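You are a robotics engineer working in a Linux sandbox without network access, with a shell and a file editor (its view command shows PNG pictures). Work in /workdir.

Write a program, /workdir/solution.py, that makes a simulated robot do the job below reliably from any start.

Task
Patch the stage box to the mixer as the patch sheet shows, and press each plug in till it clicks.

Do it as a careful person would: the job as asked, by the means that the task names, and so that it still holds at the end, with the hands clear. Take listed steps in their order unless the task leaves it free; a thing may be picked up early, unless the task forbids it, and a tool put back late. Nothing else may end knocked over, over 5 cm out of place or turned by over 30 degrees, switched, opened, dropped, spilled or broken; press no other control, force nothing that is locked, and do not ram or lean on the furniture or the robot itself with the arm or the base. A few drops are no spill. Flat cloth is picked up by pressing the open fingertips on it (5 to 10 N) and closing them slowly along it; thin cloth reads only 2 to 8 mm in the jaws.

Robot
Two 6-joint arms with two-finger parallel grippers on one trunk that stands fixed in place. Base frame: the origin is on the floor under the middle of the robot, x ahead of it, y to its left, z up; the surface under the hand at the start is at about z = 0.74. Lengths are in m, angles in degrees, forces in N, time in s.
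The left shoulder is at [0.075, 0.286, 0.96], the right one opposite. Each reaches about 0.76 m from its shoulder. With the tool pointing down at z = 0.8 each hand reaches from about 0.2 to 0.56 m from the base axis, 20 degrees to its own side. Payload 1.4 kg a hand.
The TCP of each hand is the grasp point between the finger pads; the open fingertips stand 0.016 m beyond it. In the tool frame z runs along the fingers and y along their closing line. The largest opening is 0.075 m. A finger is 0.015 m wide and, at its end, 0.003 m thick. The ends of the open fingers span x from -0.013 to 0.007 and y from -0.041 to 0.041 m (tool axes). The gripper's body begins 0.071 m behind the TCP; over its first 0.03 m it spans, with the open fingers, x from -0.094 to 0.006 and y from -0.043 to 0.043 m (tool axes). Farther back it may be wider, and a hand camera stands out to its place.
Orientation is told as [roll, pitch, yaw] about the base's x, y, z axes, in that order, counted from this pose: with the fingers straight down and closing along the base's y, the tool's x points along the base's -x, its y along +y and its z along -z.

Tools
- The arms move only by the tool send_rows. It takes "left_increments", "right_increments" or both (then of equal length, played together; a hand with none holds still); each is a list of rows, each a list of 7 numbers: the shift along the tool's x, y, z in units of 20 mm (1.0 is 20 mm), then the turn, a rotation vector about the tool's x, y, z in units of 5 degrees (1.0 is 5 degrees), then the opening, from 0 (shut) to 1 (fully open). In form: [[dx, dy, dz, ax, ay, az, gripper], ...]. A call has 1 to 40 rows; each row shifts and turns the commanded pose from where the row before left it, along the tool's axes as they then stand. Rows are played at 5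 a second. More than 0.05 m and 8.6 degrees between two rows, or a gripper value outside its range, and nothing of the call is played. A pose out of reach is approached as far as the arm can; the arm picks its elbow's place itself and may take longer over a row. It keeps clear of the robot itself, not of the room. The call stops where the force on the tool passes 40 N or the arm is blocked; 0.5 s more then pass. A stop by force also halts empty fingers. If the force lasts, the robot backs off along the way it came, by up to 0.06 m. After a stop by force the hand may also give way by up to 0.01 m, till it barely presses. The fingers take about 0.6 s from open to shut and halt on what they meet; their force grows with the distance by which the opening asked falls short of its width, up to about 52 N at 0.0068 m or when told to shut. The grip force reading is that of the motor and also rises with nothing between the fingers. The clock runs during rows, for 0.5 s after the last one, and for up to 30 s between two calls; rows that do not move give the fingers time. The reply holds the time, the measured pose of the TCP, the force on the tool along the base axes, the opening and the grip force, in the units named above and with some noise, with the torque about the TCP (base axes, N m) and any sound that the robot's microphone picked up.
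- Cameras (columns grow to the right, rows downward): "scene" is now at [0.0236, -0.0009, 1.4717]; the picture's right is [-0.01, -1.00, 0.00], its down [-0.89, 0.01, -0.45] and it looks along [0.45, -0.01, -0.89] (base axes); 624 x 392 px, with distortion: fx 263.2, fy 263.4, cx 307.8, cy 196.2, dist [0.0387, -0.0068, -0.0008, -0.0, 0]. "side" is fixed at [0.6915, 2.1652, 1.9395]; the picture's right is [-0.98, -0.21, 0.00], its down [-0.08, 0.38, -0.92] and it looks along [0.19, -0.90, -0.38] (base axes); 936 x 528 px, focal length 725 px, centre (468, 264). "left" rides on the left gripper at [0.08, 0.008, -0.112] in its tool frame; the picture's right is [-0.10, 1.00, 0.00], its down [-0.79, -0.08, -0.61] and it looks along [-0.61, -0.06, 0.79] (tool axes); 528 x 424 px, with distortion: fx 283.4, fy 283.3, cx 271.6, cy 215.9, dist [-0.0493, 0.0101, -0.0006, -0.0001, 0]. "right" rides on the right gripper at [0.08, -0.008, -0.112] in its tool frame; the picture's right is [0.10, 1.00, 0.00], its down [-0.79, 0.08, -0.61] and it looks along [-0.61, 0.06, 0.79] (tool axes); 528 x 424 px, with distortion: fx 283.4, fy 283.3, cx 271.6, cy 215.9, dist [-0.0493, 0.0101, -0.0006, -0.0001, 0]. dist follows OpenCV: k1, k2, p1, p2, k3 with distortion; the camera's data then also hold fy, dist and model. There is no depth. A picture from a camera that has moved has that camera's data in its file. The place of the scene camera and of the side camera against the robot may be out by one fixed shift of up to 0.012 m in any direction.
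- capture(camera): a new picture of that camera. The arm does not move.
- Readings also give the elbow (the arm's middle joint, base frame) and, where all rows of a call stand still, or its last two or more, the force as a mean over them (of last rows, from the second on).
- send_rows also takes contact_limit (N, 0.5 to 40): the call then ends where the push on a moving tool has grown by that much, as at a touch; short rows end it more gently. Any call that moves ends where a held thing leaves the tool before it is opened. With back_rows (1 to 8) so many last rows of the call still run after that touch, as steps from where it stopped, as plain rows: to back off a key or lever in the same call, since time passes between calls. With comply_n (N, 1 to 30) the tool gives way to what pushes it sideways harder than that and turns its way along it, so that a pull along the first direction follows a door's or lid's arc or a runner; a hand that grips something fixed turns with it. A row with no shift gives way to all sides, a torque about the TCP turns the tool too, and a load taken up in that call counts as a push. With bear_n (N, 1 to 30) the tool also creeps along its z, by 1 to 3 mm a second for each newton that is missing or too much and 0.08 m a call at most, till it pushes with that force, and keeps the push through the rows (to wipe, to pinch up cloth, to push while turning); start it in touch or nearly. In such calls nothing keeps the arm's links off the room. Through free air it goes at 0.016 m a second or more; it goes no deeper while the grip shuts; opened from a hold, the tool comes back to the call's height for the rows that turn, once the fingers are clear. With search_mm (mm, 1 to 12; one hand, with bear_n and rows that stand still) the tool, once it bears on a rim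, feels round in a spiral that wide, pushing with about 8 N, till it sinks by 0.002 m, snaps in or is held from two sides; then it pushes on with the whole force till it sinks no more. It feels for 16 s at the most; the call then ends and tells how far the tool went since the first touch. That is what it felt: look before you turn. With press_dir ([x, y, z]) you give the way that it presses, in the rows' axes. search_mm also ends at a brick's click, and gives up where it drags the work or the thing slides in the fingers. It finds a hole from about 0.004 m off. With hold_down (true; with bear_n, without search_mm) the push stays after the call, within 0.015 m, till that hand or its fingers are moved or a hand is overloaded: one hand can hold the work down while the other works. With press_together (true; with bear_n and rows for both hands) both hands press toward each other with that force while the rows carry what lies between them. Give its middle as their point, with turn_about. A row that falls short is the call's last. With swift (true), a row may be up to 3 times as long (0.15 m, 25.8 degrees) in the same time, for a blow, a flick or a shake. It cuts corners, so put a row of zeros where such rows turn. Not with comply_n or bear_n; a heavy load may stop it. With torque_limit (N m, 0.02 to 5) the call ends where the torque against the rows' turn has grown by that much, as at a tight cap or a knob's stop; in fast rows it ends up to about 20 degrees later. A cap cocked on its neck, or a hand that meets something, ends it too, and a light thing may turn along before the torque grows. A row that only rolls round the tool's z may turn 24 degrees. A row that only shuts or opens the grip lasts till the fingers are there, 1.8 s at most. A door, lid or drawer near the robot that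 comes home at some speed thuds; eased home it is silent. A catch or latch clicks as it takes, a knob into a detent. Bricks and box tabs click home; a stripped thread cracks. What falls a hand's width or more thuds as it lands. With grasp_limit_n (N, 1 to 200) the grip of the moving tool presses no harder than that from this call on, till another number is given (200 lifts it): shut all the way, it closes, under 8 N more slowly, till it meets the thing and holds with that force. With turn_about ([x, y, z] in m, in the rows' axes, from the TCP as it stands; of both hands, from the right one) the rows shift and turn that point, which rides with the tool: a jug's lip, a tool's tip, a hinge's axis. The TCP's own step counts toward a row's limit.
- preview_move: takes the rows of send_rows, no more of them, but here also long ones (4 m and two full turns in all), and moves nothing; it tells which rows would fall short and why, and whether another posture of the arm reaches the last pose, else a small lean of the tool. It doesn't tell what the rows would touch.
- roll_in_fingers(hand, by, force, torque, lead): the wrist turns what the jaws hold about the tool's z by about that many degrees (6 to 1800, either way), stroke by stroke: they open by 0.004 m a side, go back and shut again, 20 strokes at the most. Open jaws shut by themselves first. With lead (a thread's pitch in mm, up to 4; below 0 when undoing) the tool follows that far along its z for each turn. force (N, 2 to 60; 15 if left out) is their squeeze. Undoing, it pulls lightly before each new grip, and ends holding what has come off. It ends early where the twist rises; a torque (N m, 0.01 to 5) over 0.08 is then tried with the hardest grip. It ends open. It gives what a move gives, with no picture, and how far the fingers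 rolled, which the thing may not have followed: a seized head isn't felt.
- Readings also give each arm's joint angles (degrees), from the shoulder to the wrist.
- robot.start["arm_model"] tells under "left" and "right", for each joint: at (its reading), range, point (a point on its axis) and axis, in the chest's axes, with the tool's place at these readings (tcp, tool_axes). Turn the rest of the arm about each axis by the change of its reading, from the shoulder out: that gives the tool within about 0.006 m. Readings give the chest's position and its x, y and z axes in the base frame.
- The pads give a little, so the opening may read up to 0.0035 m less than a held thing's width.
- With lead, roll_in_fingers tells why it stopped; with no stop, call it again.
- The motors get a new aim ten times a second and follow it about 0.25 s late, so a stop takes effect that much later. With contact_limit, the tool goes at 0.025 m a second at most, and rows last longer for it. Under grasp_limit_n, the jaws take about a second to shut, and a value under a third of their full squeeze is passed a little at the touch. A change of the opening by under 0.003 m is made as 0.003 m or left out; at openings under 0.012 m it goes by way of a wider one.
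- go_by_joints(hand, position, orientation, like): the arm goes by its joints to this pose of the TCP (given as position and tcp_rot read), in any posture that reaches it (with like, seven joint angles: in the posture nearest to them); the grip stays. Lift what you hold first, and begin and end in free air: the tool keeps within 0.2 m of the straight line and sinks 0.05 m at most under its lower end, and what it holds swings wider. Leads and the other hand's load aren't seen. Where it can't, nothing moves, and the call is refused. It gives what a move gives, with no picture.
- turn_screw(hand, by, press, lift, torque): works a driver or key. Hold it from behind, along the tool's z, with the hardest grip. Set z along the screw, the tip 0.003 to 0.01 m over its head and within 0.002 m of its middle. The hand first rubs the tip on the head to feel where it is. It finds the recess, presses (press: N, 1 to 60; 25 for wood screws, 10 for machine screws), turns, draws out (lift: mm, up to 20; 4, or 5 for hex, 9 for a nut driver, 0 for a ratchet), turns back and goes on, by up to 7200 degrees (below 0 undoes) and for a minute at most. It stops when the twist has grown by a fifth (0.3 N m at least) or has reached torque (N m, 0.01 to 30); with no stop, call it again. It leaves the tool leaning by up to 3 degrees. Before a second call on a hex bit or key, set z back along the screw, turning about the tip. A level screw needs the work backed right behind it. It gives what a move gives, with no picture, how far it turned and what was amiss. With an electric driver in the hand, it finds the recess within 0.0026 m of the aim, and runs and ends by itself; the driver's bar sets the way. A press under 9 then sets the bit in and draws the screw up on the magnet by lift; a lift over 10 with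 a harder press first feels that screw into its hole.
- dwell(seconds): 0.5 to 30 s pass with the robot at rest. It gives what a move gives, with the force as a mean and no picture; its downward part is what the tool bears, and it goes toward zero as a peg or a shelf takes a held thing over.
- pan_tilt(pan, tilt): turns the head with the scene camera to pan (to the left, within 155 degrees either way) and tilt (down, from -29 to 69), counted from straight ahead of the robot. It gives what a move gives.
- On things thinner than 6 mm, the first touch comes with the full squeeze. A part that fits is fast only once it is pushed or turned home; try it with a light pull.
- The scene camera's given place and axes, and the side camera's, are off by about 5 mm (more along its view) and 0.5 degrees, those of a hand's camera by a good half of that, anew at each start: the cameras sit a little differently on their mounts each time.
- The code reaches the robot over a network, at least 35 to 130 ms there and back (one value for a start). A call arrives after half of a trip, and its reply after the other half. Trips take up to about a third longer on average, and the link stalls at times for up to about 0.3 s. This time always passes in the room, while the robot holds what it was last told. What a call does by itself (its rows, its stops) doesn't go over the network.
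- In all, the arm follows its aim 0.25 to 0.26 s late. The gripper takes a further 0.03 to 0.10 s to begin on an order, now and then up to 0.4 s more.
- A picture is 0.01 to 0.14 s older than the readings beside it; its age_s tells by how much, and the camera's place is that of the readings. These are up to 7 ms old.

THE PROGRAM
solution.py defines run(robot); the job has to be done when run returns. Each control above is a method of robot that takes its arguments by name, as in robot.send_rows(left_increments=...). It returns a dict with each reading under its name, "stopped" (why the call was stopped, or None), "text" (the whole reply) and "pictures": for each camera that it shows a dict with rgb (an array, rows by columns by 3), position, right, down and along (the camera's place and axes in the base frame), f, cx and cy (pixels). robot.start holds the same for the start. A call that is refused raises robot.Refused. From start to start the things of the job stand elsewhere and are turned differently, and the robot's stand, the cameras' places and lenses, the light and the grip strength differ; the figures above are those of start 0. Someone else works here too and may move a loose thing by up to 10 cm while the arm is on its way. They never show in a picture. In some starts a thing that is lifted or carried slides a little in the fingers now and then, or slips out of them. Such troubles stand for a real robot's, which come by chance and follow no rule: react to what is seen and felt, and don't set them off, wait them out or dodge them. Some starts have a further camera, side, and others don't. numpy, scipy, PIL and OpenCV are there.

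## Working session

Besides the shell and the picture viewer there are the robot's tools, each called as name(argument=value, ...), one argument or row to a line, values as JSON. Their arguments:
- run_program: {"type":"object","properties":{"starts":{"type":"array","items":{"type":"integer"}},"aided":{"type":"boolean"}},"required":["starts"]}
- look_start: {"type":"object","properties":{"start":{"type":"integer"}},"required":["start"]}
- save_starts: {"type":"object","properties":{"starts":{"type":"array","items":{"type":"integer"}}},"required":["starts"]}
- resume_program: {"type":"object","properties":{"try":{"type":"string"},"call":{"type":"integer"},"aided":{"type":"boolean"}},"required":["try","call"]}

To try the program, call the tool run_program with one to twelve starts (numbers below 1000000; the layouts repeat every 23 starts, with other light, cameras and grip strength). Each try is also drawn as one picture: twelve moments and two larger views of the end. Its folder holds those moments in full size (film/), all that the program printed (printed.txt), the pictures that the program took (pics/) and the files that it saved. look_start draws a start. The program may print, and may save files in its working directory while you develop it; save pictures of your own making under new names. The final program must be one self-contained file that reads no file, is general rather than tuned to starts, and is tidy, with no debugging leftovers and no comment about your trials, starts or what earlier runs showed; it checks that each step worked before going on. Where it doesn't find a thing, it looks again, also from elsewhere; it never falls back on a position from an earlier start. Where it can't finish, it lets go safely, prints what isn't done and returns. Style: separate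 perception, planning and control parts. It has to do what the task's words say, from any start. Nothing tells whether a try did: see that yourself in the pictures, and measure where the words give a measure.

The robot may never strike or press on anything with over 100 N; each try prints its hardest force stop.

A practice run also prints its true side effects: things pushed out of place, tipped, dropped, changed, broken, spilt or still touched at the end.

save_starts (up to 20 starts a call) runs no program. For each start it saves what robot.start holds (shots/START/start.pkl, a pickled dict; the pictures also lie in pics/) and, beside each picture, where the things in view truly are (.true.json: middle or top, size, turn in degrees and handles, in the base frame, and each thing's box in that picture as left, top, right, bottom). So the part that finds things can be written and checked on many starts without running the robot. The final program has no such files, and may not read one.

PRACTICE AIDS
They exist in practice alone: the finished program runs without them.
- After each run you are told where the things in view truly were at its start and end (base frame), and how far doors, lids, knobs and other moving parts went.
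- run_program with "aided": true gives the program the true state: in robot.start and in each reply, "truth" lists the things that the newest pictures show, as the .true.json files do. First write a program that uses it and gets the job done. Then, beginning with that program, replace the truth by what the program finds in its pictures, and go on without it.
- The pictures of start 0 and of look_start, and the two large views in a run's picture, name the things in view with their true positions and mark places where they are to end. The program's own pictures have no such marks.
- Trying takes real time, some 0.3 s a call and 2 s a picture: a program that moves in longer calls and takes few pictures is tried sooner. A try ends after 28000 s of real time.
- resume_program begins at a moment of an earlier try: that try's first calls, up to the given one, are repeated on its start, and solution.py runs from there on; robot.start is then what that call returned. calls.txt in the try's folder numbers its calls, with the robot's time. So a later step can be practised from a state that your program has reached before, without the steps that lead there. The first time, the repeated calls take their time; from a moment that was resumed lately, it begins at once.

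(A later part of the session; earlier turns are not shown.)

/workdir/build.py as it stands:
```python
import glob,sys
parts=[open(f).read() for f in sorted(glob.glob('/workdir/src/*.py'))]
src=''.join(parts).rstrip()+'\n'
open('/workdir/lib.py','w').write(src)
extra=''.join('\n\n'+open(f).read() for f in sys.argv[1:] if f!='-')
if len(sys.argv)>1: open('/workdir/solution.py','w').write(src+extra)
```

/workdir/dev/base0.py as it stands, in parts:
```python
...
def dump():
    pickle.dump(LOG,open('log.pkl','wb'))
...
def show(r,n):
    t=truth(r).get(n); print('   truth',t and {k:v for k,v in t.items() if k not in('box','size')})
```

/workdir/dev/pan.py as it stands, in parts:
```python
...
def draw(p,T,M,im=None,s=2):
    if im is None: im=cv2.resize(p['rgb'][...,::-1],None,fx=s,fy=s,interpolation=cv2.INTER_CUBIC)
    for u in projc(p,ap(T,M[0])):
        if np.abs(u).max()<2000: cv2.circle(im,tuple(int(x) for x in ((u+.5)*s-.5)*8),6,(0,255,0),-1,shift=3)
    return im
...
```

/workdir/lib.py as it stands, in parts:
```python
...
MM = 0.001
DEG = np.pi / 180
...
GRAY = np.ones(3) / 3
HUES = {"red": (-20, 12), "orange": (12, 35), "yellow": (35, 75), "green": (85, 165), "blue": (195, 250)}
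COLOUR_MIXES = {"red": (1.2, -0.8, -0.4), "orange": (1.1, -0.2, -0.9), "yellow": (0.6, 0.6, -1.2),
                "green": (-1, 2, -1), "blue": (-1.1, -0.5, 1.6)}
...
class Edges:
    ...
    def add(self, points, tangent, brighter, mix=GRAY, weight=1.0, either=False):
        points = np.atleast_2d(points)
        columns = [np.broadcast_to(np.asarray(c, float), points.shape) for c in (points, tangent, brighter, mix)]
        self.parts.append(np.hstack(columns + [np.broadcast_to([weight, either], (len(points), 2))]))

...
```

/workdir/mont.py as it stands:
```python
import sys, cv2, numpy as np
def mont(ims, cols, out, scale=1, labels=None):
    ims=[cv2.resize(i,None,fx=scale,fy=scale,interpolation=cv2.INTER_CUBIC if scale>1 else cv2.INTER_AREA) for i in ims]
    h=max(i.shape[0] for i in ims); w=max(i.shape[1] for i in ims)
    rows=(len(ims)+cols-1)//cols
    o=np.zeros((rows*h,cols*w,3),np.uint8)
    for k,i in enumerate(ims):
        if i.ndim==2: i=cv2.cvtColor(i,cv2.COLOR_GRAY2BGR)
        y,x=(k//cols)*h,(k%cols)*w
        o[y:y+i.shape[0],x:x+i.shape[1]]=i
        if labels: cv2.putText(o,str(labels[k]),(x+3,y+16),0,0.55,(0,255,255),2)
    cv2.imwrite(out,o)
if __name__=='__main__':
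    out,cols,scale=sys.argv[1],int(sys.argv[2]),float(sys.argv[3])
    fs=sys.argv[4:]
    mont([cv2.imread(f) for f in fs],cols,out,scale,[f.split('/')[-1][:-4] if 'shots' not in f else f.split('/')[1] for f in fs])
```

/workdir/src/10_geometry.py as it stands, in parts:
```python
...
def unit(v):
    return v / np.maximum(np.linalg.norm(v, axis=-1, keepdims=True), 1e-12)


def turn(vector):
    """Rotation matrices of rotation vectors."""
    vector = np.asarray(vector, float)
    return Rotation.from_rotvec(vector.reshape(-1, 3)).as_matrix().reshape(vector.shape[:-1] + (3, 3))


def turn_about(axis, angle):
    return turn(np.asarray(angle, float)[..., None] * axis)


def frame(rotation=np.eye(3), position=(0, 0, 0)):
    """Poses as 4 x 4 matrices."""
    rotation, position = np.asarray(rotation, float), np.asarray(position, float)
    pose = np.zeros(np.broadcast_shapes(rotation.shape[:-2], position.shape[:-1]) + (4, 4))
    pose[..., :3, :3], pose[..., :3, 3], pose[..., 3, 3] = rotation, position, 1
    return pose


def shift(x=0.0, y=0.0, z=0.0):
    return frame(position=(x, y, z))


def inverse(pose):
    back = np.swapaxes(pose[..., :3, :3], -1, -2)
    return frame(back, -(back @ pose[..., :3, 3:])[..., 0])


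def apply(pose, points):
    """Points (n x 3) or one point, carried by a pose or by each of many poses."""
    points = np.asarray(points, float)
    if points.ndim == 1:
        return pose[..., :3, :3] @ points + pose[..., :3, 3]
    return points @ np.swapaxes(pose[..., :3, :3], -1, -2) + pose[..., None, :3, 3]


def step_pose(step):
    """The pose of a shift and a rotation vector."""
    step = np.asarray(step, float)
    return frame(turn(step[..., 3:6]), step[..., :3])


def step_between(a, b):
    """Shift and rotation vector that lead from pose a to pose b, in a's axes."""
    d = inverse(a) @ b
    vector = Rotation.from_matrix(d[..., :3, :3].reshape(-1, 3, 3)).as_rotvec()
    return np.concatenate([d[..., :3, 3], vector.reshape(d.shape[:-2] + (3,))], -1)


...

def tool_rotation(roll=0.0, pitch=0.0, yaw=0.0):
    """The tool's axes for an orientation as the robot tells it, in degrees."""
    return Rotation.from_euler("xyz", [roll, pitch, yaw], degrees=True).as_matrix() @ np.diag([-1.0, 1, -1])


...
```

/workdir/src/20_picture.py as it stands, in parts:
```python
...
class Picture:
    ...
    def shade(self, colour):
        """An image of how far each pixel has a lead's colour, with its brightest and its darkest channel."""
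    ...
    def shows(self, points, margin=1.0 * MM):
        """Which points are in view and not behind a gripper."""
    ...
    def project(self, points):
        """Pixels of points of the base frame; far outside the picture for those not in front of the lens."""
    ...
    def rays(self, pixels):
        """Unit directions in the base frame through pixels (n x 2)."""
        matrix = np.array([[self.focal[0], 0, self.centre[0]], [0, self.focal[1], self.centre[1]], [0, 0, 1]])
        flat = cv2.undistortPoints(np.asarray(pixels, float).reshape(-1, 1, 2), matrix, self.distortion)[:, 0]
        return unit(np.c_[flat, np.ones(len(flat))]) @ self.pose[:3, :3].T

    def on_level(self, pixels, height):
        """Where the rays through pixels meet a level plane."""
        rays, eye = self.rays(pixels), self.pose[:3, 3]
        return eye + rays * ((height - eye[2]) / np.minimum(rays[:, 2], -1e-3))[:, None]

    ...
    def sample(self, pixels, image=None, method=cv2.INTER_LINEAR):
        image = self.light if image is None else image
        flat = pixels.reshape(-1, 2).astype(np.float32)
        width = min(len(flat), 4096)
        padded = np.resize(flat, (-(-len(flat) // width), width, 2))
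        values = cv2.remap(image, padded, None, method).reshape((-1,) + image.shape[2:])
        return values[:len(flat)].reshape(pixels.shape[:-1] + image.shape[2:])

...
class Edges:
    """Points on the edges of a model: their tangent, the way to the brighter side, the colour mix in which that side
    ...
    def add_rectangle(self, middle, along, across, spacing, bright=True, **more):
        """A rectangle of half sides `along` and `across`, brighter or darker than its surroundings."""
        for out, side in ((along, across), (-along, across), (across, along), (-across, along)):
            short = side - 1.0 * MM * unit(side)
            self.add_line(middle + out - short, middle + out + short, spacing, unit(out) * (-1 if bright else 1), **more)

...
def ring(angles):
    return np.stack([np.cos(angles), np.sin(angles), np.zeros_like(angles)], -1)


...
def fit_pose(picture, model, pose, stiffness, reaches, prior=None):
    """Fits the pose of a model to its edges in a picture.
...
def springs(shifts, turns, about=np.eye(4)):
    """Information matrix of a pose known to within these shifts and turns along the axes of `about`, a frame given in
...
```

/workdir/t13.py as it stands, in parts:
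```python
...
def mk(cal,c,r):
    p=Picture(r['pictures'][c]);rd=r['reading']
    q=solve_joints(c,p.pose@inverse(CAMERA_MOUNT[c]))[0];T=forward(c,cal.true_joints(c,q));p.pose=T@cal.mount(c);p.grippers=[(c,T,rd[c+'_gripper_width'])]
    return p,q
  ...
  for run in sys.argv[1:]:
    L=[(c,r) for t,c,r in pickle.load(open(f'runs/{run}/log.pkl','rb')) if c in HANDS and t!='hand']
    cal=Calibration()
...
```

```bash
cd /workdir; python3 - <<'E'
import pickle
for t,c,r in pickle.load(open('runs/006_start7/log.pkl','rb')): print(t,c,'reading' in r,end=';')
E
sed -i "s/if c in HANDS and t!='hand'\]/if c in HANDS and t!='hand' and 'reading' in r]/" t13.py; python3 t13.py 006_start7 007_start9
```

```text
 right True; right True; right True; right True; right True; right True; right True; right True; right True; right True; right True; right True; right True; right True; left True; left True; left True; left True; left True; left True; left True; left True; left True; left True; left True; left True; left True; left True; side False; side False; left False;left 0.84375 [ 0.81  0.49  0.93  0.04  0.2  -0.04]
right 0.890625 [-1.64 -1.48  5.07  0.02 -0.    0.1 ]
right | 0.99 220  | 1.00 232  1.0 0.1
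right | 0.99 274 [-2.41  3.49  0.57 -0.47 -1.74  0.23] | 1.00 183 [-2.95  3.52  4.51 -0.41 -1.86  0.25] 1.0 0.1
right | 1.00 299 [ 1.08 -0.57  0.01  0.05 -0.23 -0.04] | 1.00 184 [ 1.45 -0.86  0.01 -0.02 -0.36 -0.11] 1.0 0.1
right | 0.97 133 [ 1.06  0.91  0.25  0.1  -0.09  0.08] | 1.00 259 [ 0.85  0.74  0.4  -0.01 -0.21  0.07] 1.0 0.1
right | 0.96 287 [ 1.23  0.19  0.95  0.19 -0.13 -0.07] | 0.99 237 [ 1.93  0.04  1.38  0.25 -0.5   0.12] 1.0 0.1
right | 0.99 257 [ 0.27 -0.74  0.    0.06  0.18 -0.09] | 1.00 182 [ 0.46 -1.15 -1.05 -0.03  0.12 -0.14] 1.0 0.1
right | 1.00 279 [-1.36  0.29 -0.02 -0.17  0.62  0.25] | 1.00 140 [-1.45  0.53 -0.79 -0.27  0.42  0.21] 1.0 0.1
right | 1.00 236 [-0.1  -0.27  0.39 -0.03 -0.04 -0.14] | 0.99 249 [ 0.54 -0.18  0.12  0.18 -0.31  0.1 ] 1.0 0.1
right | 0.99 108 [-0.05  0.82  0.78 -0.23  0.31  0.09] | none 1.1 0.1
right | 0.98 166 [-0.38  0.22 -0.11  0.05  0.34 -0.16] | 0.99 238 [ 0.21  0.03 -0.46  0.17 -0.18  0.03] 1.0 0.1
right | 0.96 218 [-0.57 -0.07  0.38 -0.17  0.39 -0.1 ] | 0.99 251 [-0.12 -0.46  0.55 -0.13 -0.06  0.02] 1.0 0.1
right | 1.00 235 [-0.5   0.6  -0.42  0.08  0.56  0.19] | none 1.1 0.1
right | 0.96 103 [ 0.68 -0.14  0.91 -0.02  0.2   0.06] | 0.98 190 [0.23 0.36 0.53 0.26 0.17 0.11] 1.0 0.1
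right | none | 1.00 258 [-0.1  -0.44  0.41 -0.08 -0.15  0.02] 1.0 0.1
left | 0.96 289 [-5.71 -1.53  3.54 -1.37  1.    0.2 ] | 1.00 257 [-5.43 -1.22  1.54 -1.29  0.79  0.44] 1.0 0.1
left | 0.98 271 [-3.15 -0.01 -2.89  0.3   0.96 -0.26] | 1.00 179 [-3.46 -0.36 -4.37  0.38  0.91 -0.13] 1.0 0.1
left | 0.98 206 [-1.29 -1.05  1.89 -0.25 -0.13  0.06] | 1.00 260 [-1.43 -0.83  2.61 -0.19 -0.19  0.14] 1.0 0.1
left | 0.94 280 [-0.76 -0.23  1.59 -0.17  0.3  -0.07] | 0.99 226 [-0.17 -0.1   2.02 -0.12 -0.31  0.13] 1.0 0.2
left | 1.00 283 [ 1.18  0.13  1.28 -0.21 -0.28 -0.15] | 1.00 183 [ 1.37  0.01  1.76 -0.22 -0.26 -0.18] 1.0 0.2
left | 0.94 280 [-0.92 -1.22  0.23 -0.02  0.11 -0.09] | 0.99 231 [-0.51 -1.31  0.4   0.07 -0.17  0.04] 1.0 0.2
left | 1.00 268 [ 0.75  1.08 -1.34 -0.09  0.3   0.06] | 0.99 245 [ 0.5   1.52 -1.66 -0.02  0.27  0.12] 1.0 0.2
left | 0.99 267 [-0.39 -0.36 -0.71  0.14 -0.15 -0.11] | 1.00 227 [-0.07 -0.44 -0.34  0.12 -0.26 -0.15] 1.0 0.2
left | 1.00 299 [-1.15 -1.52  1.61 -0.36  0.08 -0.4 ] | 0.99 235 [-1.26 -1.93  2.06 -0.27 -0.12 -0.3 ] 1.0 0.2
left | 1.00 300 [ 0.06  1.54 -2.42  0.03  0.48 -0.07] | 1.00 214 [-0.79  2.36 -2.19  0.29  0.65  0.13] 1.0 0.2
left | 1.00 300 [-0.67 -0.46 -0.86  0.11 -0.04 -0.1 ] | 1.00 197 [-0.3  -0.66 -0.82  0.13 -0.23 -0.06] 1.0 0.2
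left | 0.94 280 [-0.27 -0.52  1.2  -0.06  0.12 -0.07] | 1.00 214 [ 0.35 -0.33  1.65  0.08 -0.38  0.22] 1.0 0.2
left | 1.00 300 [ 0.88  0.59 -0.05 -0.09  0.1  -0.09] | 0.99 164 [ 0.65  0.51 -0.07  0.    0.14  0.04] 1.0 0.2
left | 1.00 278 [ 0.16 -0.17 -1.5  -0.21  0.27 -0.08] | 1.00 234 [-0.33  0.17 -1.03 -0.12  0.4  -0.05] 1.0 0.2
[2.18 2.02 2.59 2.04 1.34 1.09 3.39 1.27 1.96 2.05 1.84 0.85 1.8  1.59 1.7  1.55 3.42 3.11 2.91 2.21 1.8  1.77 1.96 1.45 1.6  0.79 2.25 1.62 1.58 1.49 1.13 1.08 1.37 1.1  0.81 0.87 1.35 1.31 1.71
 1.77 2.48 2.05 1.02 1.27 2.05 1.59 1.51 1.94 0.82 2.15 1.37 1.75 0.71]
[[-0.04  0.59  0.32 -0.61  0.95 -1.02 -0.   -0.01 -0.04  0.15  0.13  0.19]
 [ 0.24 -1.07  0.13 -1.75 -0.82 -4.3  -0.    0.06  0.12  0.5  -0.02  0.09]]
[[-0.09  0.36  2.54  0.09  0.56  0.26]
 [-1.18 -1.46  6.05  0.18 -0.12 -0.04]]
[[ 454.22 -174.59  790.75   18.38]
 [ 579.33 -170.78  790.31   -6.91]]
[[0.385, -0.177, 0.77]]
left 0.90625 [-2.68 -0.74 -6.8  -0.12 -0.12 -0.07]
right 0.921875 [-1.84  3.38  4.94  0.18  0.09  0.01]
right | none | none 1.0 0.0
right | 0.93  98  | none 1.1 0.1
right | 0.98 167 [-1.15 -2.56 -3.36 -0.24  0.55 -0.01] | none 1.0 0.1
right | none | none 1.0 0.1
right | 0.97  83 [-0.34  0.83 -1.78 -0.44  0.09  0.19] | none 1.1 0.1
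right | 0.99 135 [ 0.11 -1.91  0.12 -0.15  0.39  0.04] | none 1.0 0.1
right | none | none 1.0 0.1
right | 0.98 152 [ 0.1   0.55 -0.09  0.04 -0.13  0.08] | none 1.0 0.1
right | 0.97 170 [ 0.34 -0.64 -0.32  0.01  0.11 -0.08] | none 1.0 0.1
right | 0.95  96 [ 1.37  0.32  0.55  0.16 -0.28 -0.08] | 0.99 188  1.0 0.1
right | none | none 1.0 0.1
right | 1.00  86 [ 0.9  -1.25  0.14 -0.21  0.03  0.03] | none 1.0 0.1
right | 0.97 103 [-0.14  1.09 -0.15 -0.24 -0.34  0.07] | none 1.0 0.1
right | 0.97 161 [ 0.94  0.56 -0.18  0.11 -0.03  0.01] | 1.00  90 [-0.16 -0.02  0.85 -0.06 -0.18  0.08] 1.0 0.1
left | 0.98  94 [ 2.91 -5.31  4.25  0.4  -2.28  1.68] | 0.95 144 [-0.25  1.19  9.87  0.75 -1.64  2.14] 1.0 0.1
left | 0.99 296 [ 0.65  1.88 -0.31 -0.35  0.23  0.  ] | none 1.1 0.1
left | 0.99 256 [ 0.73 -0.02  0.73  0.09 -0.1   0.06] | none 1.0 0.1
left | 0.99 136 [ 1.74 -0.41  0.8  -0.3  -0.05  0.08] | 1.00 252 [1.05 1.37 2.03 0.03 0.27 0.26] 1.0 0.1
left | none | 0.98 128 [-0.56 -0.16  0.82  0.31 -0.14  0.44] 1.1 0.1
left | none | 0.99 163 [-0.07  0.7  -0.22  0.15  0.19  0.35] 1.1 0.1
left | 0.98 235 [1.16 1.15 0.23 0.02 0.03 0.26] | 1.00  99 [-2.17  5.48  2.27  0.29  0.53  0.6 ] 1.0 0.1
left | 1.00 276 [-1.29 -1.06 -0.08  0.06  0.3  -0.39] | none 1.1 0.1
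left | 1.00 299 [ 1.34  0.67  0.64 -0.07 -0.07  0.19] | 1.00 114 [-0.51  4.09  2.22  0.19  0.4   0.54] 1.0 0.2
left | 1.00 217 [ 1.42  0.97  1.97  0.15  0.03 -0.13] | none 1.1 0.1
left | 1.00 119 [-1.02 -0.32 -0.31 -0.03  0.31 -0.18] | 1.00 257 [-1.31  1.    0.06  0.06  0.47 -0.14] 1.0 0.2
left | 1.00 298 [-0.52 -0.9   0.01  0.09 -0.01 -0.06] | none 1.1 0.2
left | none | 1.00  92 [-0.48 -0.85  0.04  0.34  0.12  0.34] 1.1 0.2
left | 0.97 192 [-0.35 -0.3   1.3   0.02  0.06 -0.1 ] | none 1.0 0.1
[1.56 1.67 1.72 0.94 1.11 1.15 1.39 1.4  2.22 2.18 2.91 1.92 2.07 2.86 0.96 1.22 1.5  1.41 1.75 1.68 1.34 1.54 2.03 1.19 1.23 1.   1.55 1.48 1.9  1.17 0.95]
[[-1.64 -0.63  1.31  0.71 -2.31 -1.31  0.    0.01  0.02 -0.18  0.04  0.08]
 [ 0.83 -0.44  0.74 -0.9   0.18  0.08  0.   -0.03  0.06  0.29  0.3   0.1 ]]
[[-2.8  -1.14 -5.43 -0.02  0.01  0.06]
 [-1.8   3.19  6.01  0.14  0.01 -0.02]]
[[ 437.2  -109.33  792.02   48.23]
 [ 555.3  -104.86  792.18    9.24]]
[[0.374, -0.116, 0.77]]
```

```bash
cd /workdir; cat > src/35_plugs.py <<'E'
# ======================================================================================================================
# Perception: the plugs
# ======================================================================================================================
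# A plug's frame lies on its axis where the nose meets the body: z toward the cord, the white stripe toward -x.

KINDS = ("female", "male")
PANEL_OF = {"female": "stage box", "male": "mixer"}
NOSE_LENGTH, NOSE_RADIUS = {"female": 11 * MM, "male": 14 * MM}, {"female": 8.6 * MM, "male": 7.6 * MM}
PLUG_RADIUS, BAND_RADIUS, BOOT_RADII = 9.5 * MM, 9.8 * MM, (8.8 * MM, 4.3 * MM)
BAND, TAIL = (23.6 * MM, 42.2 * MM), 57 * MM
STRIPE, STRIPE_HALF_WIDTH, STRIPE_RADIUS = (3.7 * MM, 40.8 * MM), 1.76 * MM, 10.2 * MM
AT_BAND = shift(z=np.mean(BAND))


def plug_edges(picture, pose, colour, kind, with_stripe):
    """The edges of a plug that the picture should show."""
    eye = apply(inverse(pose), picture.pose[:3, 3])
    bearing, distance = np.arctan2(eye[1], eye[0]), max(np.hypot(*eye[:2]), 0.02)
    edges, mix, silver = Edges(), COLOUR_MIXES[colour], kind == "male"
    tip = -NOSE_LENGTH[kind]

    def outline(ends, radii, count, sign, **more):
        taper = (radii[0] - radii[1]) / (ends[1] - ends[0])
        cosine = (radii[0] - taper * (eye[2] - ends[0])) / distance
        for side in (-1, 1) if abs(cosine) < 0.6 else ():
            out = ring(np.array(bearing + side * np.arccos(cosine)))
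            a, b = (radius * out + z * Z for radius, z in zip(radii, ends))
            edges.add(a + np.linspace(0.15, 0.85, count)[:, None] * (b - a), unit(b - a), sign * out, **more)

    def arc(z, radius, angles, way, **more):
        edges.add(radius * ring(angles) + z * Z, np.cross(Z, ring(angles)), way * Z, **more)

    plain = dict(either=True, weight=0.3 if silver else 0.6)
    outline((tip, 0), [NOSE_RADIUS[kind]] * 2, 4, 1, **plain)
    outline((0, BAND[0]), [PLUG_RADIUS] * 2, 8, 1, **plain)
    outline(BAND, [BAND_RADIUS] * 2, 7, -1, mix=mix)
    outline((BAND[1], TAIL), BOOT_RADII, 4, 1, weight=0.6)
    facing = bearing + np.linspace(-1.1, 1.1, 11)
    bare = facing[np.cos(facing) > -0.85] if with_stripe else facing
    arc(BAND[0], BAND_RADIUS, bare, 1, mix=mix)
    arc(BAND[1], BAND_RADIUS - 0.7 * MM, bare, -1, mix=mix)
    arc(tip, NOSE_RADIUS[kind] - 0.5 * MM, facing + np.pi * (eye[2] < tip), -1, **plain)
    if abs(eye[2] - TAIL) < 0.35 * distance:
        arc(TAIL, BOOT_RADII[1], bearing + np.array([-0.25, 0, 0.25]), 1, mix=mix, weight=0.6)
    if with_stripe and np.cos(bearing) < -0.3:
        edges.add_rectangle(np.mean(STRIPE) * Z - STRIPE_RADIUS * X, np.diff(STRIPE) / 2 * Z, STRIPE_HALF_WIDTH * Y,
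                            2.2 * MM, mix=GRAY)
        for z, way in zip(STRIPE, (1, -1)):
            edges.add(z * Z - STRIPE_RADIUS * X, Y, way * Z, weight=2)
    table = edges.table()
    return table[picture.shows(apply(pose, table[:, :3]))]


class Likeness:
    """How much a picture looks like a plug of some colour at each of many poses. It is sampled on a grid that is laid
    round the plug's near side, so the plug's roll does not matter; where the stripe shows, it tells the roll."""

    ALONG = np.array([-9, -4, 7, 12, 17, 20.5, 26.5, 30, 33.5, 37, 39.5, 45.5, 49, 53, 61, 66]) * MM
    ACROSS = np.r_[-13, np.arange(-9, 9.1, 1.2), 13] * MM
    NOSE, BODY, BAND, BOOT, CORD = slice(0, 2), slice(2, 6), slice(6, 11), slice(11, 14), slice(14, 16)

    def __init__(self, picture, poses, colour, shown=None):
        axis, origin = poses[:, :3, 2], poses[:, :3, 3]
        sight = picture.pose[:3, 3] - origin
        side = unit(np.cross(axis, sight))
        near = np.cross(side, axis)
        radius = np.interp(self.ALONG, (-2 * MM, 0, BAND[1], TAIL, 0.06), (8 * MM, 0.01, 0.01, 4 * MM, 2 * MM))
        bulge = np.sqrt(np.maximum(radius[:, None] ** 2 - self.ACROSS ** 2, 0))
        grid = np.stack(np.broadcast_arrays(self.ALONG[:, None], self.ACROSS, bulge), -1)
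        points = origin[:, None] + grid.reshape(-1, 3) @ np.stack([axis, side, near], 1)
        self.shown = picture.shows(points[0]).reshape(bulge.shape) if shown is None else shown
        values = picture.sample(picture.project(points), picture.shade(colour)).reshape((-1,) + bulge.shape + (3,))
        coloured, bright, pale = np.moveaxis(values, -1, 0)
        inner, core, outer = np.abs(self.ACROSS) < 8 * MM, np.abs(self.ACROSS) < 3.5 * MM, np.abs(self.ACROSS) > 0.012

        level = np.maximum(self._mean(bright, self.BAND, inner, 0.5), 0.12)
        ridge = (pale[:, :, 3:-3] - 0.5 * (pale[:, :, 1:-5] + pale[:, :, 5:-1])) / level[:, None, None]
        weights = self.shown[:, 3:-3] * np.array([0] * 2 + [1] * 4 + [1.5] * 5 + [0] * 5)[:, None]
        ridge = (np.minimum(ridge, 0.6) * weights).sum(1) / np.maximum(weights.sum(0), 5)
        self.stripe = ridge.max(1)
        offset = self.ACROSS[3:-3][ridge.argmax(1)][:, None] / STRIPE_RADIUS
        back = -(offset * side + np.sqrt(1 - offset ** 2) * near)
        self.rolled = frame(np.stack([back, np.cross(axis, back), axis], -1), origin)

        front = np.where((self.shown & inner)[:6], bright[:, :6], np.nan).reshape(len(poses), -1)
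        self.front = np.sort(front)[:, int(0.4 * np.isfinite(front[0]).sum())] / level
        self.score = (np.minimum(self._mean(coloured, self.BAND, inner), 0.5) * 2 + self._mean(coloured, self.BAND, inner)
                      - self._mean(coloured, self.BAND, outer) - 2 * self._mean(coloured, self.BODY, inner)
                      - 2 * self._mean(coloured, self.BOOT, core)
                      + np.clip(1.4 - 2 * self._mean(bright, self.BOOT, core, 0.4 * level) / level, -1, 0.7)
                      + 0.7 * np.minimum(self._mean(coloured, self.CORD, core, 0.3) * 2, 1) + 1.5 * self.stripe)

    def _mean(self, values, rows, columns, otherwise=0.0):
        shown = self.shown[rows] & columns
        return values[:, rows][:, shown].mean(1) if shown.sum() >= 3 else np.zeros(len(values)) + otherwise


def refine_likeness(picture, colour, prior, stiffness, rounds=4, count=300):
    """Searches round a pose, as far as its information matrix allows, for the best likeness to a plug."""
    random = np.random.default_rng(0)
    root = np.linalg.cholesky(np.linalg.inv(stiffness))
    centre, shape = np.zeros(6), 1.3 * np.eye(6)
    for _ in range(rounds):
        draws = np.vstack([centre, centre + random.normal(size=(count, 6)) @ shape.T])
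        steps = draws @ root.T
        pivoted = np.c_[steps[:, :3] + np.cross(steps[:, 3:], AT_BAND[:3, 3]), steps[:, 3:] * (1, 1, 0)]
        poses = prior @ AT_BAND @ step_pose(pivoted) @ inverse(AT_BAND)
        score = Likeness(picture, poses, colour).score - 0.02 * (draws ** 2).sum(1)
        best = np.argsort(-score)[:count // 15]
        centre, shape = draws[best[0]], np.linalg.cholesky(0.7 * np.cov(draws[best].T) + 0.05 * shape @ shape.T)
    return poses[best]


class PlugFit(Fit):
    """A plug's fit, with its likeness score, whether its stripe shows, and how bright its front is."""

    def __init__(self, fit, likeness, with_stripe):
        self.__dict__.update(fit.__dict__)
        self.score, self.front, self.with_stripe = likeness.score[0], likeness.front[0], with_stripe

    def kind(self):
        return "female" if self.front < 0.5 else "male"

    def good(self):
        return self.share > 0.6 and self.count > 20 and self.score > 1.9


def fit_plug(picture, colour, kind, prior, stiffness):
    """Fits a plug near a pose with the given information matrix. Its kind may be None, for not known."""
    starts = refine_likeness(picture, colour, prior, stiffness)
    starts = np.concatenate([starts[[0, 2, 6]], prior[None]])
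    likeness = Likeness(picture, starts, colour)
    kind = kind or ("female" if likeness.front[0] < 0.5 else "male")
    with_stripe = likeness.stripe[0] > 0.25
    if with_stripe:
        starts = np.where((likeness.stripe > 0.25)[:, None, None], likeness.rolled, starts)
        roll = step_between(prior, starts[0])[5]
        if roll ** 2 * stiffness[5, 5] > 4:
            prior = prior @ frame(turn(roll * Z))
    fit = max((fit_pose(picture, lambda pose: plug_edges(picture, pose, colour, kind, with_stripe), start, stiffness,
                        (6, 4, 3, 2, 2), prior) for start in starts), key=lambda fit: fit.merit)
    return PlugFit(fit, Likeness(picture, fit.pose[None], colour), with_stripe)


def lying_poses(point, headings, slopes=0.0):
    """Poses of a plug with its band at a point and its stripe upward; the cord leaves toward each heading."""
    return frame(turn_about(Z, headings) @ turn_about(Y, np.pi / 2 - np.asarray(slopes)), point) @ inverse(AT_BAND)


def band_spots(picture, colour, height, count=8):
    """Pixels at which a patch of the colour is about as large as a plug's band would be at that height."""
    mask = picture.shade(colour)[..., 0]
    rows, columns = np.mgrid[0:picture.height:8, 0:picture.width:8]
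    points = picture.on_level(np.c_[columns.ravel(), rows.ravel()], height)
    sizes = picture.focal[0] * 2 * PLUG_RADIUS / ((points - picture.pose[:3, 3]) @ picture.pose[:3, 2])
    sizes = cv2.resize(sizes.reshape(rows.shape).astype(np.float32), mask.shape[::-1])
    merit = np.zeros_like(mask)
    for size in 10 * 1.4 ** np.arange(6):
        patch = cv2.GaussianBlur(mask, (0, 0), 0.3 * size) - cv2.GaussianBlur(mask, (0, 0), 0.9 * size)
        merit = np.where(np.abs(np.log(sizes / size)) < 0.18, patch, merit)
    spots = []
    while len(spots) < count:
        _, value, _, spot = cv2.minMaxLoc(merit)
        if value < 0.17:
            break
        cv2.circle(merit, spot, round(0.8 * float(sizes[spot[::-1]])), 0, -1)
        spots.append(spot)
    return spots


def find_plugs(picture, colour, table):
    """All plugs of a colour that lie, lean or hang in a picture, each as a fit and the information it rests on."""
    found = []
    headings, slopes = (a.ravel() for a in np.meshgrid(np.arange(0, 360, 15) * DEG, (0, 40 * DEG, -30 * DEG)))
    for spot in band_spots(picture, colour, table + 0.025):
        fits = []
        for rise, shifts, slope_spread, handicap in ((PLUG_RADIUS, (2.5 * MM, 4 * MM, 4 * MM), 4 * DEG, 0),
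                                                     (0.045, (0.02, 5 * MM, 5 * MM), 20 * DEG, 6)):
            poses = lying_poses(picture.on_level([spot], table + rise)[0], headings, slopes * (handicap > 0))
            scores = Likeness(picture, poses, colour).score
            if scores.max() > 1.2:
                start = poses[scores.argmax()]
                stiffness = springs(shifts, (12 * DEG, slope_spread, 1.0), AT_BAND)
                if handicap:
                    along_sight = frame(inverse(start)[:3, :3] @ facing(picture.rays([spot])[0]), AT_BAND[:3, 3])
                    stiffness = springs(shifts[::-1], 20 * DEG, along_sight)
                fit = fit_plug(picture, colour, None, start, stiffness)
                if fit.good():
                    fits.append((fit.merit - handicap, fit, stiffness))
        if fits:
            _, fit, stiffness = max(fits, key=lambda item: item[0])
            if all(np.linalg.norm(fit.pose[:3, 3] - other.pose[:3, 3]) > 0.015 for other, _ in found):
                found.append((fit, stiffness))
    return found


E
python3 - <<'E'
s=open('/workdir/src/10_geometry.py').read()
s=s.replace('''def tool_rotation''','''def facing(direction):
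    """A rotation whose z axis is the given direction."""
    across = unit(np.cross(direction, X if abs(direction[0]) < 0.8 else Y))
    return np.c_[np.cross(across, direction), across, direction]


def tool_rotation''')
open('/workdir/src/10_geometry.py','w').write(s)
s=open('/workdir/src/35_plugs.py').read()
s=s.replace("facing = bearing","near = bearing").replace("bare = facing[np.cos(facing) > -0.85] if with_stripe else facing","bare = near[np.cos(near) > -0.85] if with_stripe else near").replace("facing + np.pi","near + np.pi")
open('/workdir/src/35_plugs.py','w').write(s)
E
python3 build.py; cat > dev/draw.py <<'E'
def overlay(p,fits,sc=2,im=None):
    if im is None: im=cv2.resize(np.ascontiguousarray(p.rgb[...,::-1]),None,fx=sc,fy=sc,interpolation=cv2.INTER_CUBIC)
    for pose,colour,kind,st,txt in fits:
        px=p.project(apply(pose,plug_edges(p,pose,colour,kind,st)[:,:3]))
        for q in px: cv2.circle(im,tuple(int(round(x)) for x in (q+.5)*sc-.5),1,(255,0,255),-1)
        q=p.project(apply(pose,[0,0,-.02]))
        cv2.putText(im,txt,tuple(int(x) for x in np.clip(q*sc,12,[528*sc-80,424*sc])),0,0.5,(255,0,255),1)
    return im
E
cat > t14.py <<'E'
from t13 import *
from mont import mont
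exec(open('dev/draw.py').read())
run='007_start9';cal=pickle.load(open(f'runs/{run}/cal.pkl','rb'))
L=[(c,r) for t,c,r in pickle.load(open(f'runs/{run}/log.pkl','rb')) if t=='plug']
TT={t['name']:np.array(t['centre']) for c,r in L for t in r['truth']}
ims=[];items=[]
for c,r in L:
    p,q=mk(cal,c,r);t0=time.time();F=[];o=''
    for col in HUES:
        for f,st in find_plugs(p,col,cal.table()-0.003):
            k=f.kind();e=(apply(f.pose,[0,0,(TAIL-NOSE_LENGTH[k])/2])-TT[f'{col} {k} plug'])*1000
            o+='\n    %s %s sh %.2f n %.0f sc %.2f fr %.2f st %d err %s tilt %.1f roll %.0f'%(col,k,f.share,f.count,f.score,f.front,f.with_stripe,e.round(1),np.arcsin(f.pose[2,2])/DEG,np.arcsin(f.pose[2,1])/DEG)
            F.append((f.pose,col,k,f.with_stripe,col+k[0]));items.append((p,col,k,f.pose))
    print(c,'%.1f'%(time.time()-t0),o);ims.append(overlay(p,F))
mont(ims[2::5],3,'v/a.png',0.62);pickle.dump(items,open('dev/plugitems.pkl','wb'))
E
python3 t14.py
```

```text
right 2.6 
    green female sh 0.86 n 79 sc 3.93 fr 0.29 st 1 err [ 0.1  3.5 -2.6] tilt 2.0 roll -3
    green male sh 0.86 n 70 sc 3.91 fr 0.75 st 1 err [ 0.3  3.3 -4.3] tilt 1.5 roll -3
right 3.1 
    red male sh 0.78 n 34 sc 3.58 fr 0.75 st 0 err [-2.   7.3  0.5] tilt -0.9 roll 7
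    green male sh 0.86 n 68 sc 3.75 fr 0.84 st 1 err [-9.3 10.7  6.8] tilt -2.4 roll -2
    blue female sh 0.61 n 33 sc 2.84 fr 0.41 st 0 err [  86.2 -275.9   33.3] tilt 12.3 roll -3
right 3.4 
    green male sh 0.87 n 71 sc 3.89 fr 0.73 st 1 err [-0.6  3.  -3. ] tilt 1.8 roll -3
    green female sh 0.89 n 82 sc 3.94 fr 0.28 st 1 err [-0.5  3.6  0.4] tilt 3.0 roll -0
right 2.6 
    green female sh 0.90 n 81 sc 3.90 fr 0.27 st 1 err [-1.   4.4 -1.2] tilt 1.7 roll 1
    green male sh 0.94 n 74 sc 3.91 fr 0.70 st 1 err [-5.4  4.   4.7] tilt -2.9 roll 1
    blue male sh 0.71 n 30 sc 2.51 fr nan st 1 err [ 113.6 -264.8   28.4] tilt 12.3 roll 52
right 3.1 
    red female sh 0.88 n 82 sc 3.38 fr 0.26 st 1 err [ 0.7  0.9 -3.5] tilt 1.8 roll 1
    red male sh 0.83 n 44 sc 3.46 fr 0.74 st 0 err [ 1.3  3.6 -2.3] tilt 4.9 roll 13
    red male sh 0.65 n 26 sc 2.09 fr 1.01 st 1 err [155.5  70.3  -2.2] tilt 0.4 roll 82
    green male sh 0.88 n 70 sc 3.77 fr 0.80 st 1 err [-7.2 14.4  9.6] tilt -4.5 roll -4
    green female sh 0.94 n 85 sc 3.89 fr 0.29 st 1 err [-0.4  3.9 -1.6] tilt 0.2 roll -3
right 3.6 
    green male sh 0.87 n 71 sc 3.89 fr 0.74 st 1 err [-1.   3.2 -1.6] tilt 3.2 roll -2
    green female sh 0.90 n 83 sc 3.92 fr 0.29 st 1 err [-0.7  3.2  1. ] tilt 4.4 roll -0
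right 3.0 
    green female sh 0.80 n 73 sc 3.98 fr 0.33 st 1 err [-0.1  3.5  3.3] tilt 5.6 roll 1
    green male sh 0.84 n 68 sc 3.87 fr 0.75 st 1 err [-1.4  5.6 -2. ] tilt 2.6 roll -1
right 2.3 
right 2.8 
    green female sh 0.86 n 77 sc 3.95 fr 0.30 st 1 err [-3.3  3.4  8.1] tilt -8.5 roll 1
    green male sh 0.89 n 70 sc 3.90 fr 0.72 st 1 err [-0.9  3.4 -3. ] tilt 1.4 roll -3
    blue female sh 0.71 n 20 sc 3.18 fr 0.26 st 0 err [  50.4 -330.5   52.4] tilt 42.8 roll 1
right 3.1 
    red female sh 0.98 n 78 sc 3.96 fr 0.28 st 1 err [-4.6  7.7  6. ] tilt -5.0 roll -2
    blue male sh 0.67 n 21 sc 1.97 fr 1.06 st 0 err [ 479.6 -776.9   46.3] tilt 32.6 roll 7
    blue male sh 0.73 n 21 sc 2.54 fr 0.84 st 0 err [ 545.4 -862.1   31.8] tilt 3.7 roll -7
    blue male sh 0.61 n 49 sc 2.45 fr 0.67 st 1 err [ 106.6 -116.5   36.5] tilt -15.6 roll 1
right 3.2 
    red male sh 0.79 n 48 sc 3.74 fr 0.78 st 1 err [-1.2  7.7  2. ] tilt -1.3 roll -1
    red female sh 0.87 n 52 sc 3.94 fr 0.32 st 1 err [-1.5  8.1  3.9] tilt -1.1 roll -3
    green male sh 0.91 n 72 sc 3.92 fr 0.72 st 1 err [-1.1  5.5 -0.4] tilt 0.2 roll -1
    green female sh 0.82 n 74 sc 3.92 fr 0.28 st 1 err [-0.9  4.8 -1.5] tilt 1.5 roll -2
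right 3.5 
    green female sh 0.80 n 74 sc 3.92 fr 0.29 st 1 err [-0.3  3.6 -1.9] tilt 1.4 roll -3
    green male sh 0.89 n 72 sc 3.90 fr 0.73 st 1 err [-0.1  3.5 -4. ] tilt 2.5 roll -3
right 2.5 
    green male sh 0.94 n 74 sc 3.93 fr 0.72 st 1 err [-3.3  8.1  4.5] tilt -2.6 roll -1
    green female sh 0.86 n 77 sc 3.91 fr 0.29 st 1 err [ 0.6  5.  -2.8] tilt 1.5 roll -3
right 2.7 
    green female sh 0.93 n 84 sc 3.94 fr 0.24 st 1 err [ 0.3  5.5 -1.2] tilt 1.9 roll 1
    green male sh 0.88 n 68 sc 3.91 fr 0.60 st 1 err [ 0.6  4.9 -2.6] tilt 0.1 roll -3
    blue female sh 0.86 n 58 sc 3.63 fr 0.43 st 1 err [ -8.8 -20.4   8.9] tilt 4.8 roll 43
left 3.3 
    orange male sh 0.65 n 26 sc 2.62 fr 1.05 st 0 err [ 436.5 -308.1   36.6] tilt -5.8 roll 8
left 3.2 
    blue female sh 0.94 n 85 sc 3.95 fr 0.27 st 1 err [-5.1  4.3 -1.8] tilt 1.3 roll -1
    blue male sh 0.90 n 71 sc 3.93 fr 0.69 st 1 err [-6.2  6.2  0.2] tilt -1.7 roll -2
left 3.0 
left 3.4 
left 3.1 
left 3.5 
    blue female sh 0.90 n 81 sc 3.94 fr 0.30 st 1 err [-4.1  5.2 -1.6] tilt 1.5 roll 2
    blue male sh 0.93 n 74 sc 3.87 fr 0.65 st 1 err [-3.8  5.3 -2.8] tilt 0.4 roll 3
left 2.7 
    red male sh 0.74 n 28 sc 3.10 fr 0.77 st 1 err [-21.1 271.4  38.3] tilt 12.7 roll 50
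left 3.8 
    blue male sh 0.90 n 72 sc 3.83 fr 0.68 st 1 err [-5.2  3.1 -1.6] tilt 1.7 roll -1
    blue female sh 0.93 n 84 sc 3.82 fr 0.27 st 1 err [-4.6  3.4 -0.8] tilt 1.7 roll -0
left 2.7 
    red male sh 0.71 n 38 sc 2.01 fr 0.84 st 0 err [ 1.5 15.6  2.2] tilt -4.9 roll 20
left 3.4 
    blue female sh 0.93 n 84 sc 3.94 fr 0.27 st 1 err [-2.9  5.4  0.8] tilt 1.5 roll 1
    blue male sh 0.94 n 74 sc 3.85 fr 0.63 st 1 err [-3.1  4.7 -1.5] tilt 0.5 roll -2
left 3.1 
    blue male sh 0.85 n 68 sc 3.94 fr 0.66 st 1 err [-5.6  2.6 -2.4] tilt 1.4 roll -0
    blue female sh 0.93 n 83 sc 3.94 fr 0.33 st 1 err [-4.8  3.9 -0.7] tilt 1.9 roll -1
left 3.3 
    red male sh 0.70 n 36 sc 2.19 fr 0.67 st 0 err [-2.2 25.1  1. ] tilt -4.0 roll -3
left 2.8 
    blue male sh 0.90 n 72 sc 3.88 fr 0.74 st 1 err [-3.8  5.8 -1.3] tilt 0.7 roll 4
    blue female sh 0.82 n 75 sc 3.15 fr 0.28 st 1 err [-3.2  6.2 -2.6] tilt -0.3 roll -4
left 2.8 
    orange male sh 0.75 n 23 sc 2.90 fr 0.99 st 0 err [ 428.5 -125.7   30.1] tilt 61.0 roll 2
    blue female sh 0.90 n 81 sc 3.90 fr 0.24 st 1 err [-3.2  4.7 -0.3] tilt 1.1 roll 1
```

```bash
cd /workdir; cat > t15.py <<'E'
from t13 import *
from mont import mont
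exec(open('dev/draw.py').read())
run='007_start9';cal=pickle.load(open(f'runs/{run}/cal.pkl','rb'))
L=[(c,r) for t,c,r in pickle.load(open(f'runs/{run}/log.pkl','rb')) if t=='plug']
ims=[]
for k in (1,7,14,16,17,22):
    c,r=L[k];p,q=mk(cal,c,r);col='green' if c=='right' else 'blue'
    im=cv2.resize(p.rgb[...,::-1],None,fx=2,fy=2);sp=band_spots(p,col,0.765)
    im[cv2.resize(p.shade(col)[...,0],None,fx=2,fy=2)>0.5,2]=128
    for s in sp: cv2.circle(im,(s[0]*2,s[1]*2),12,(0,0,255),2)
    ims.append(im[:560,150:950])
mont(ims,3,'v/a.png',0.8)
E
python3 t15.py
```

```text
(no output)
```

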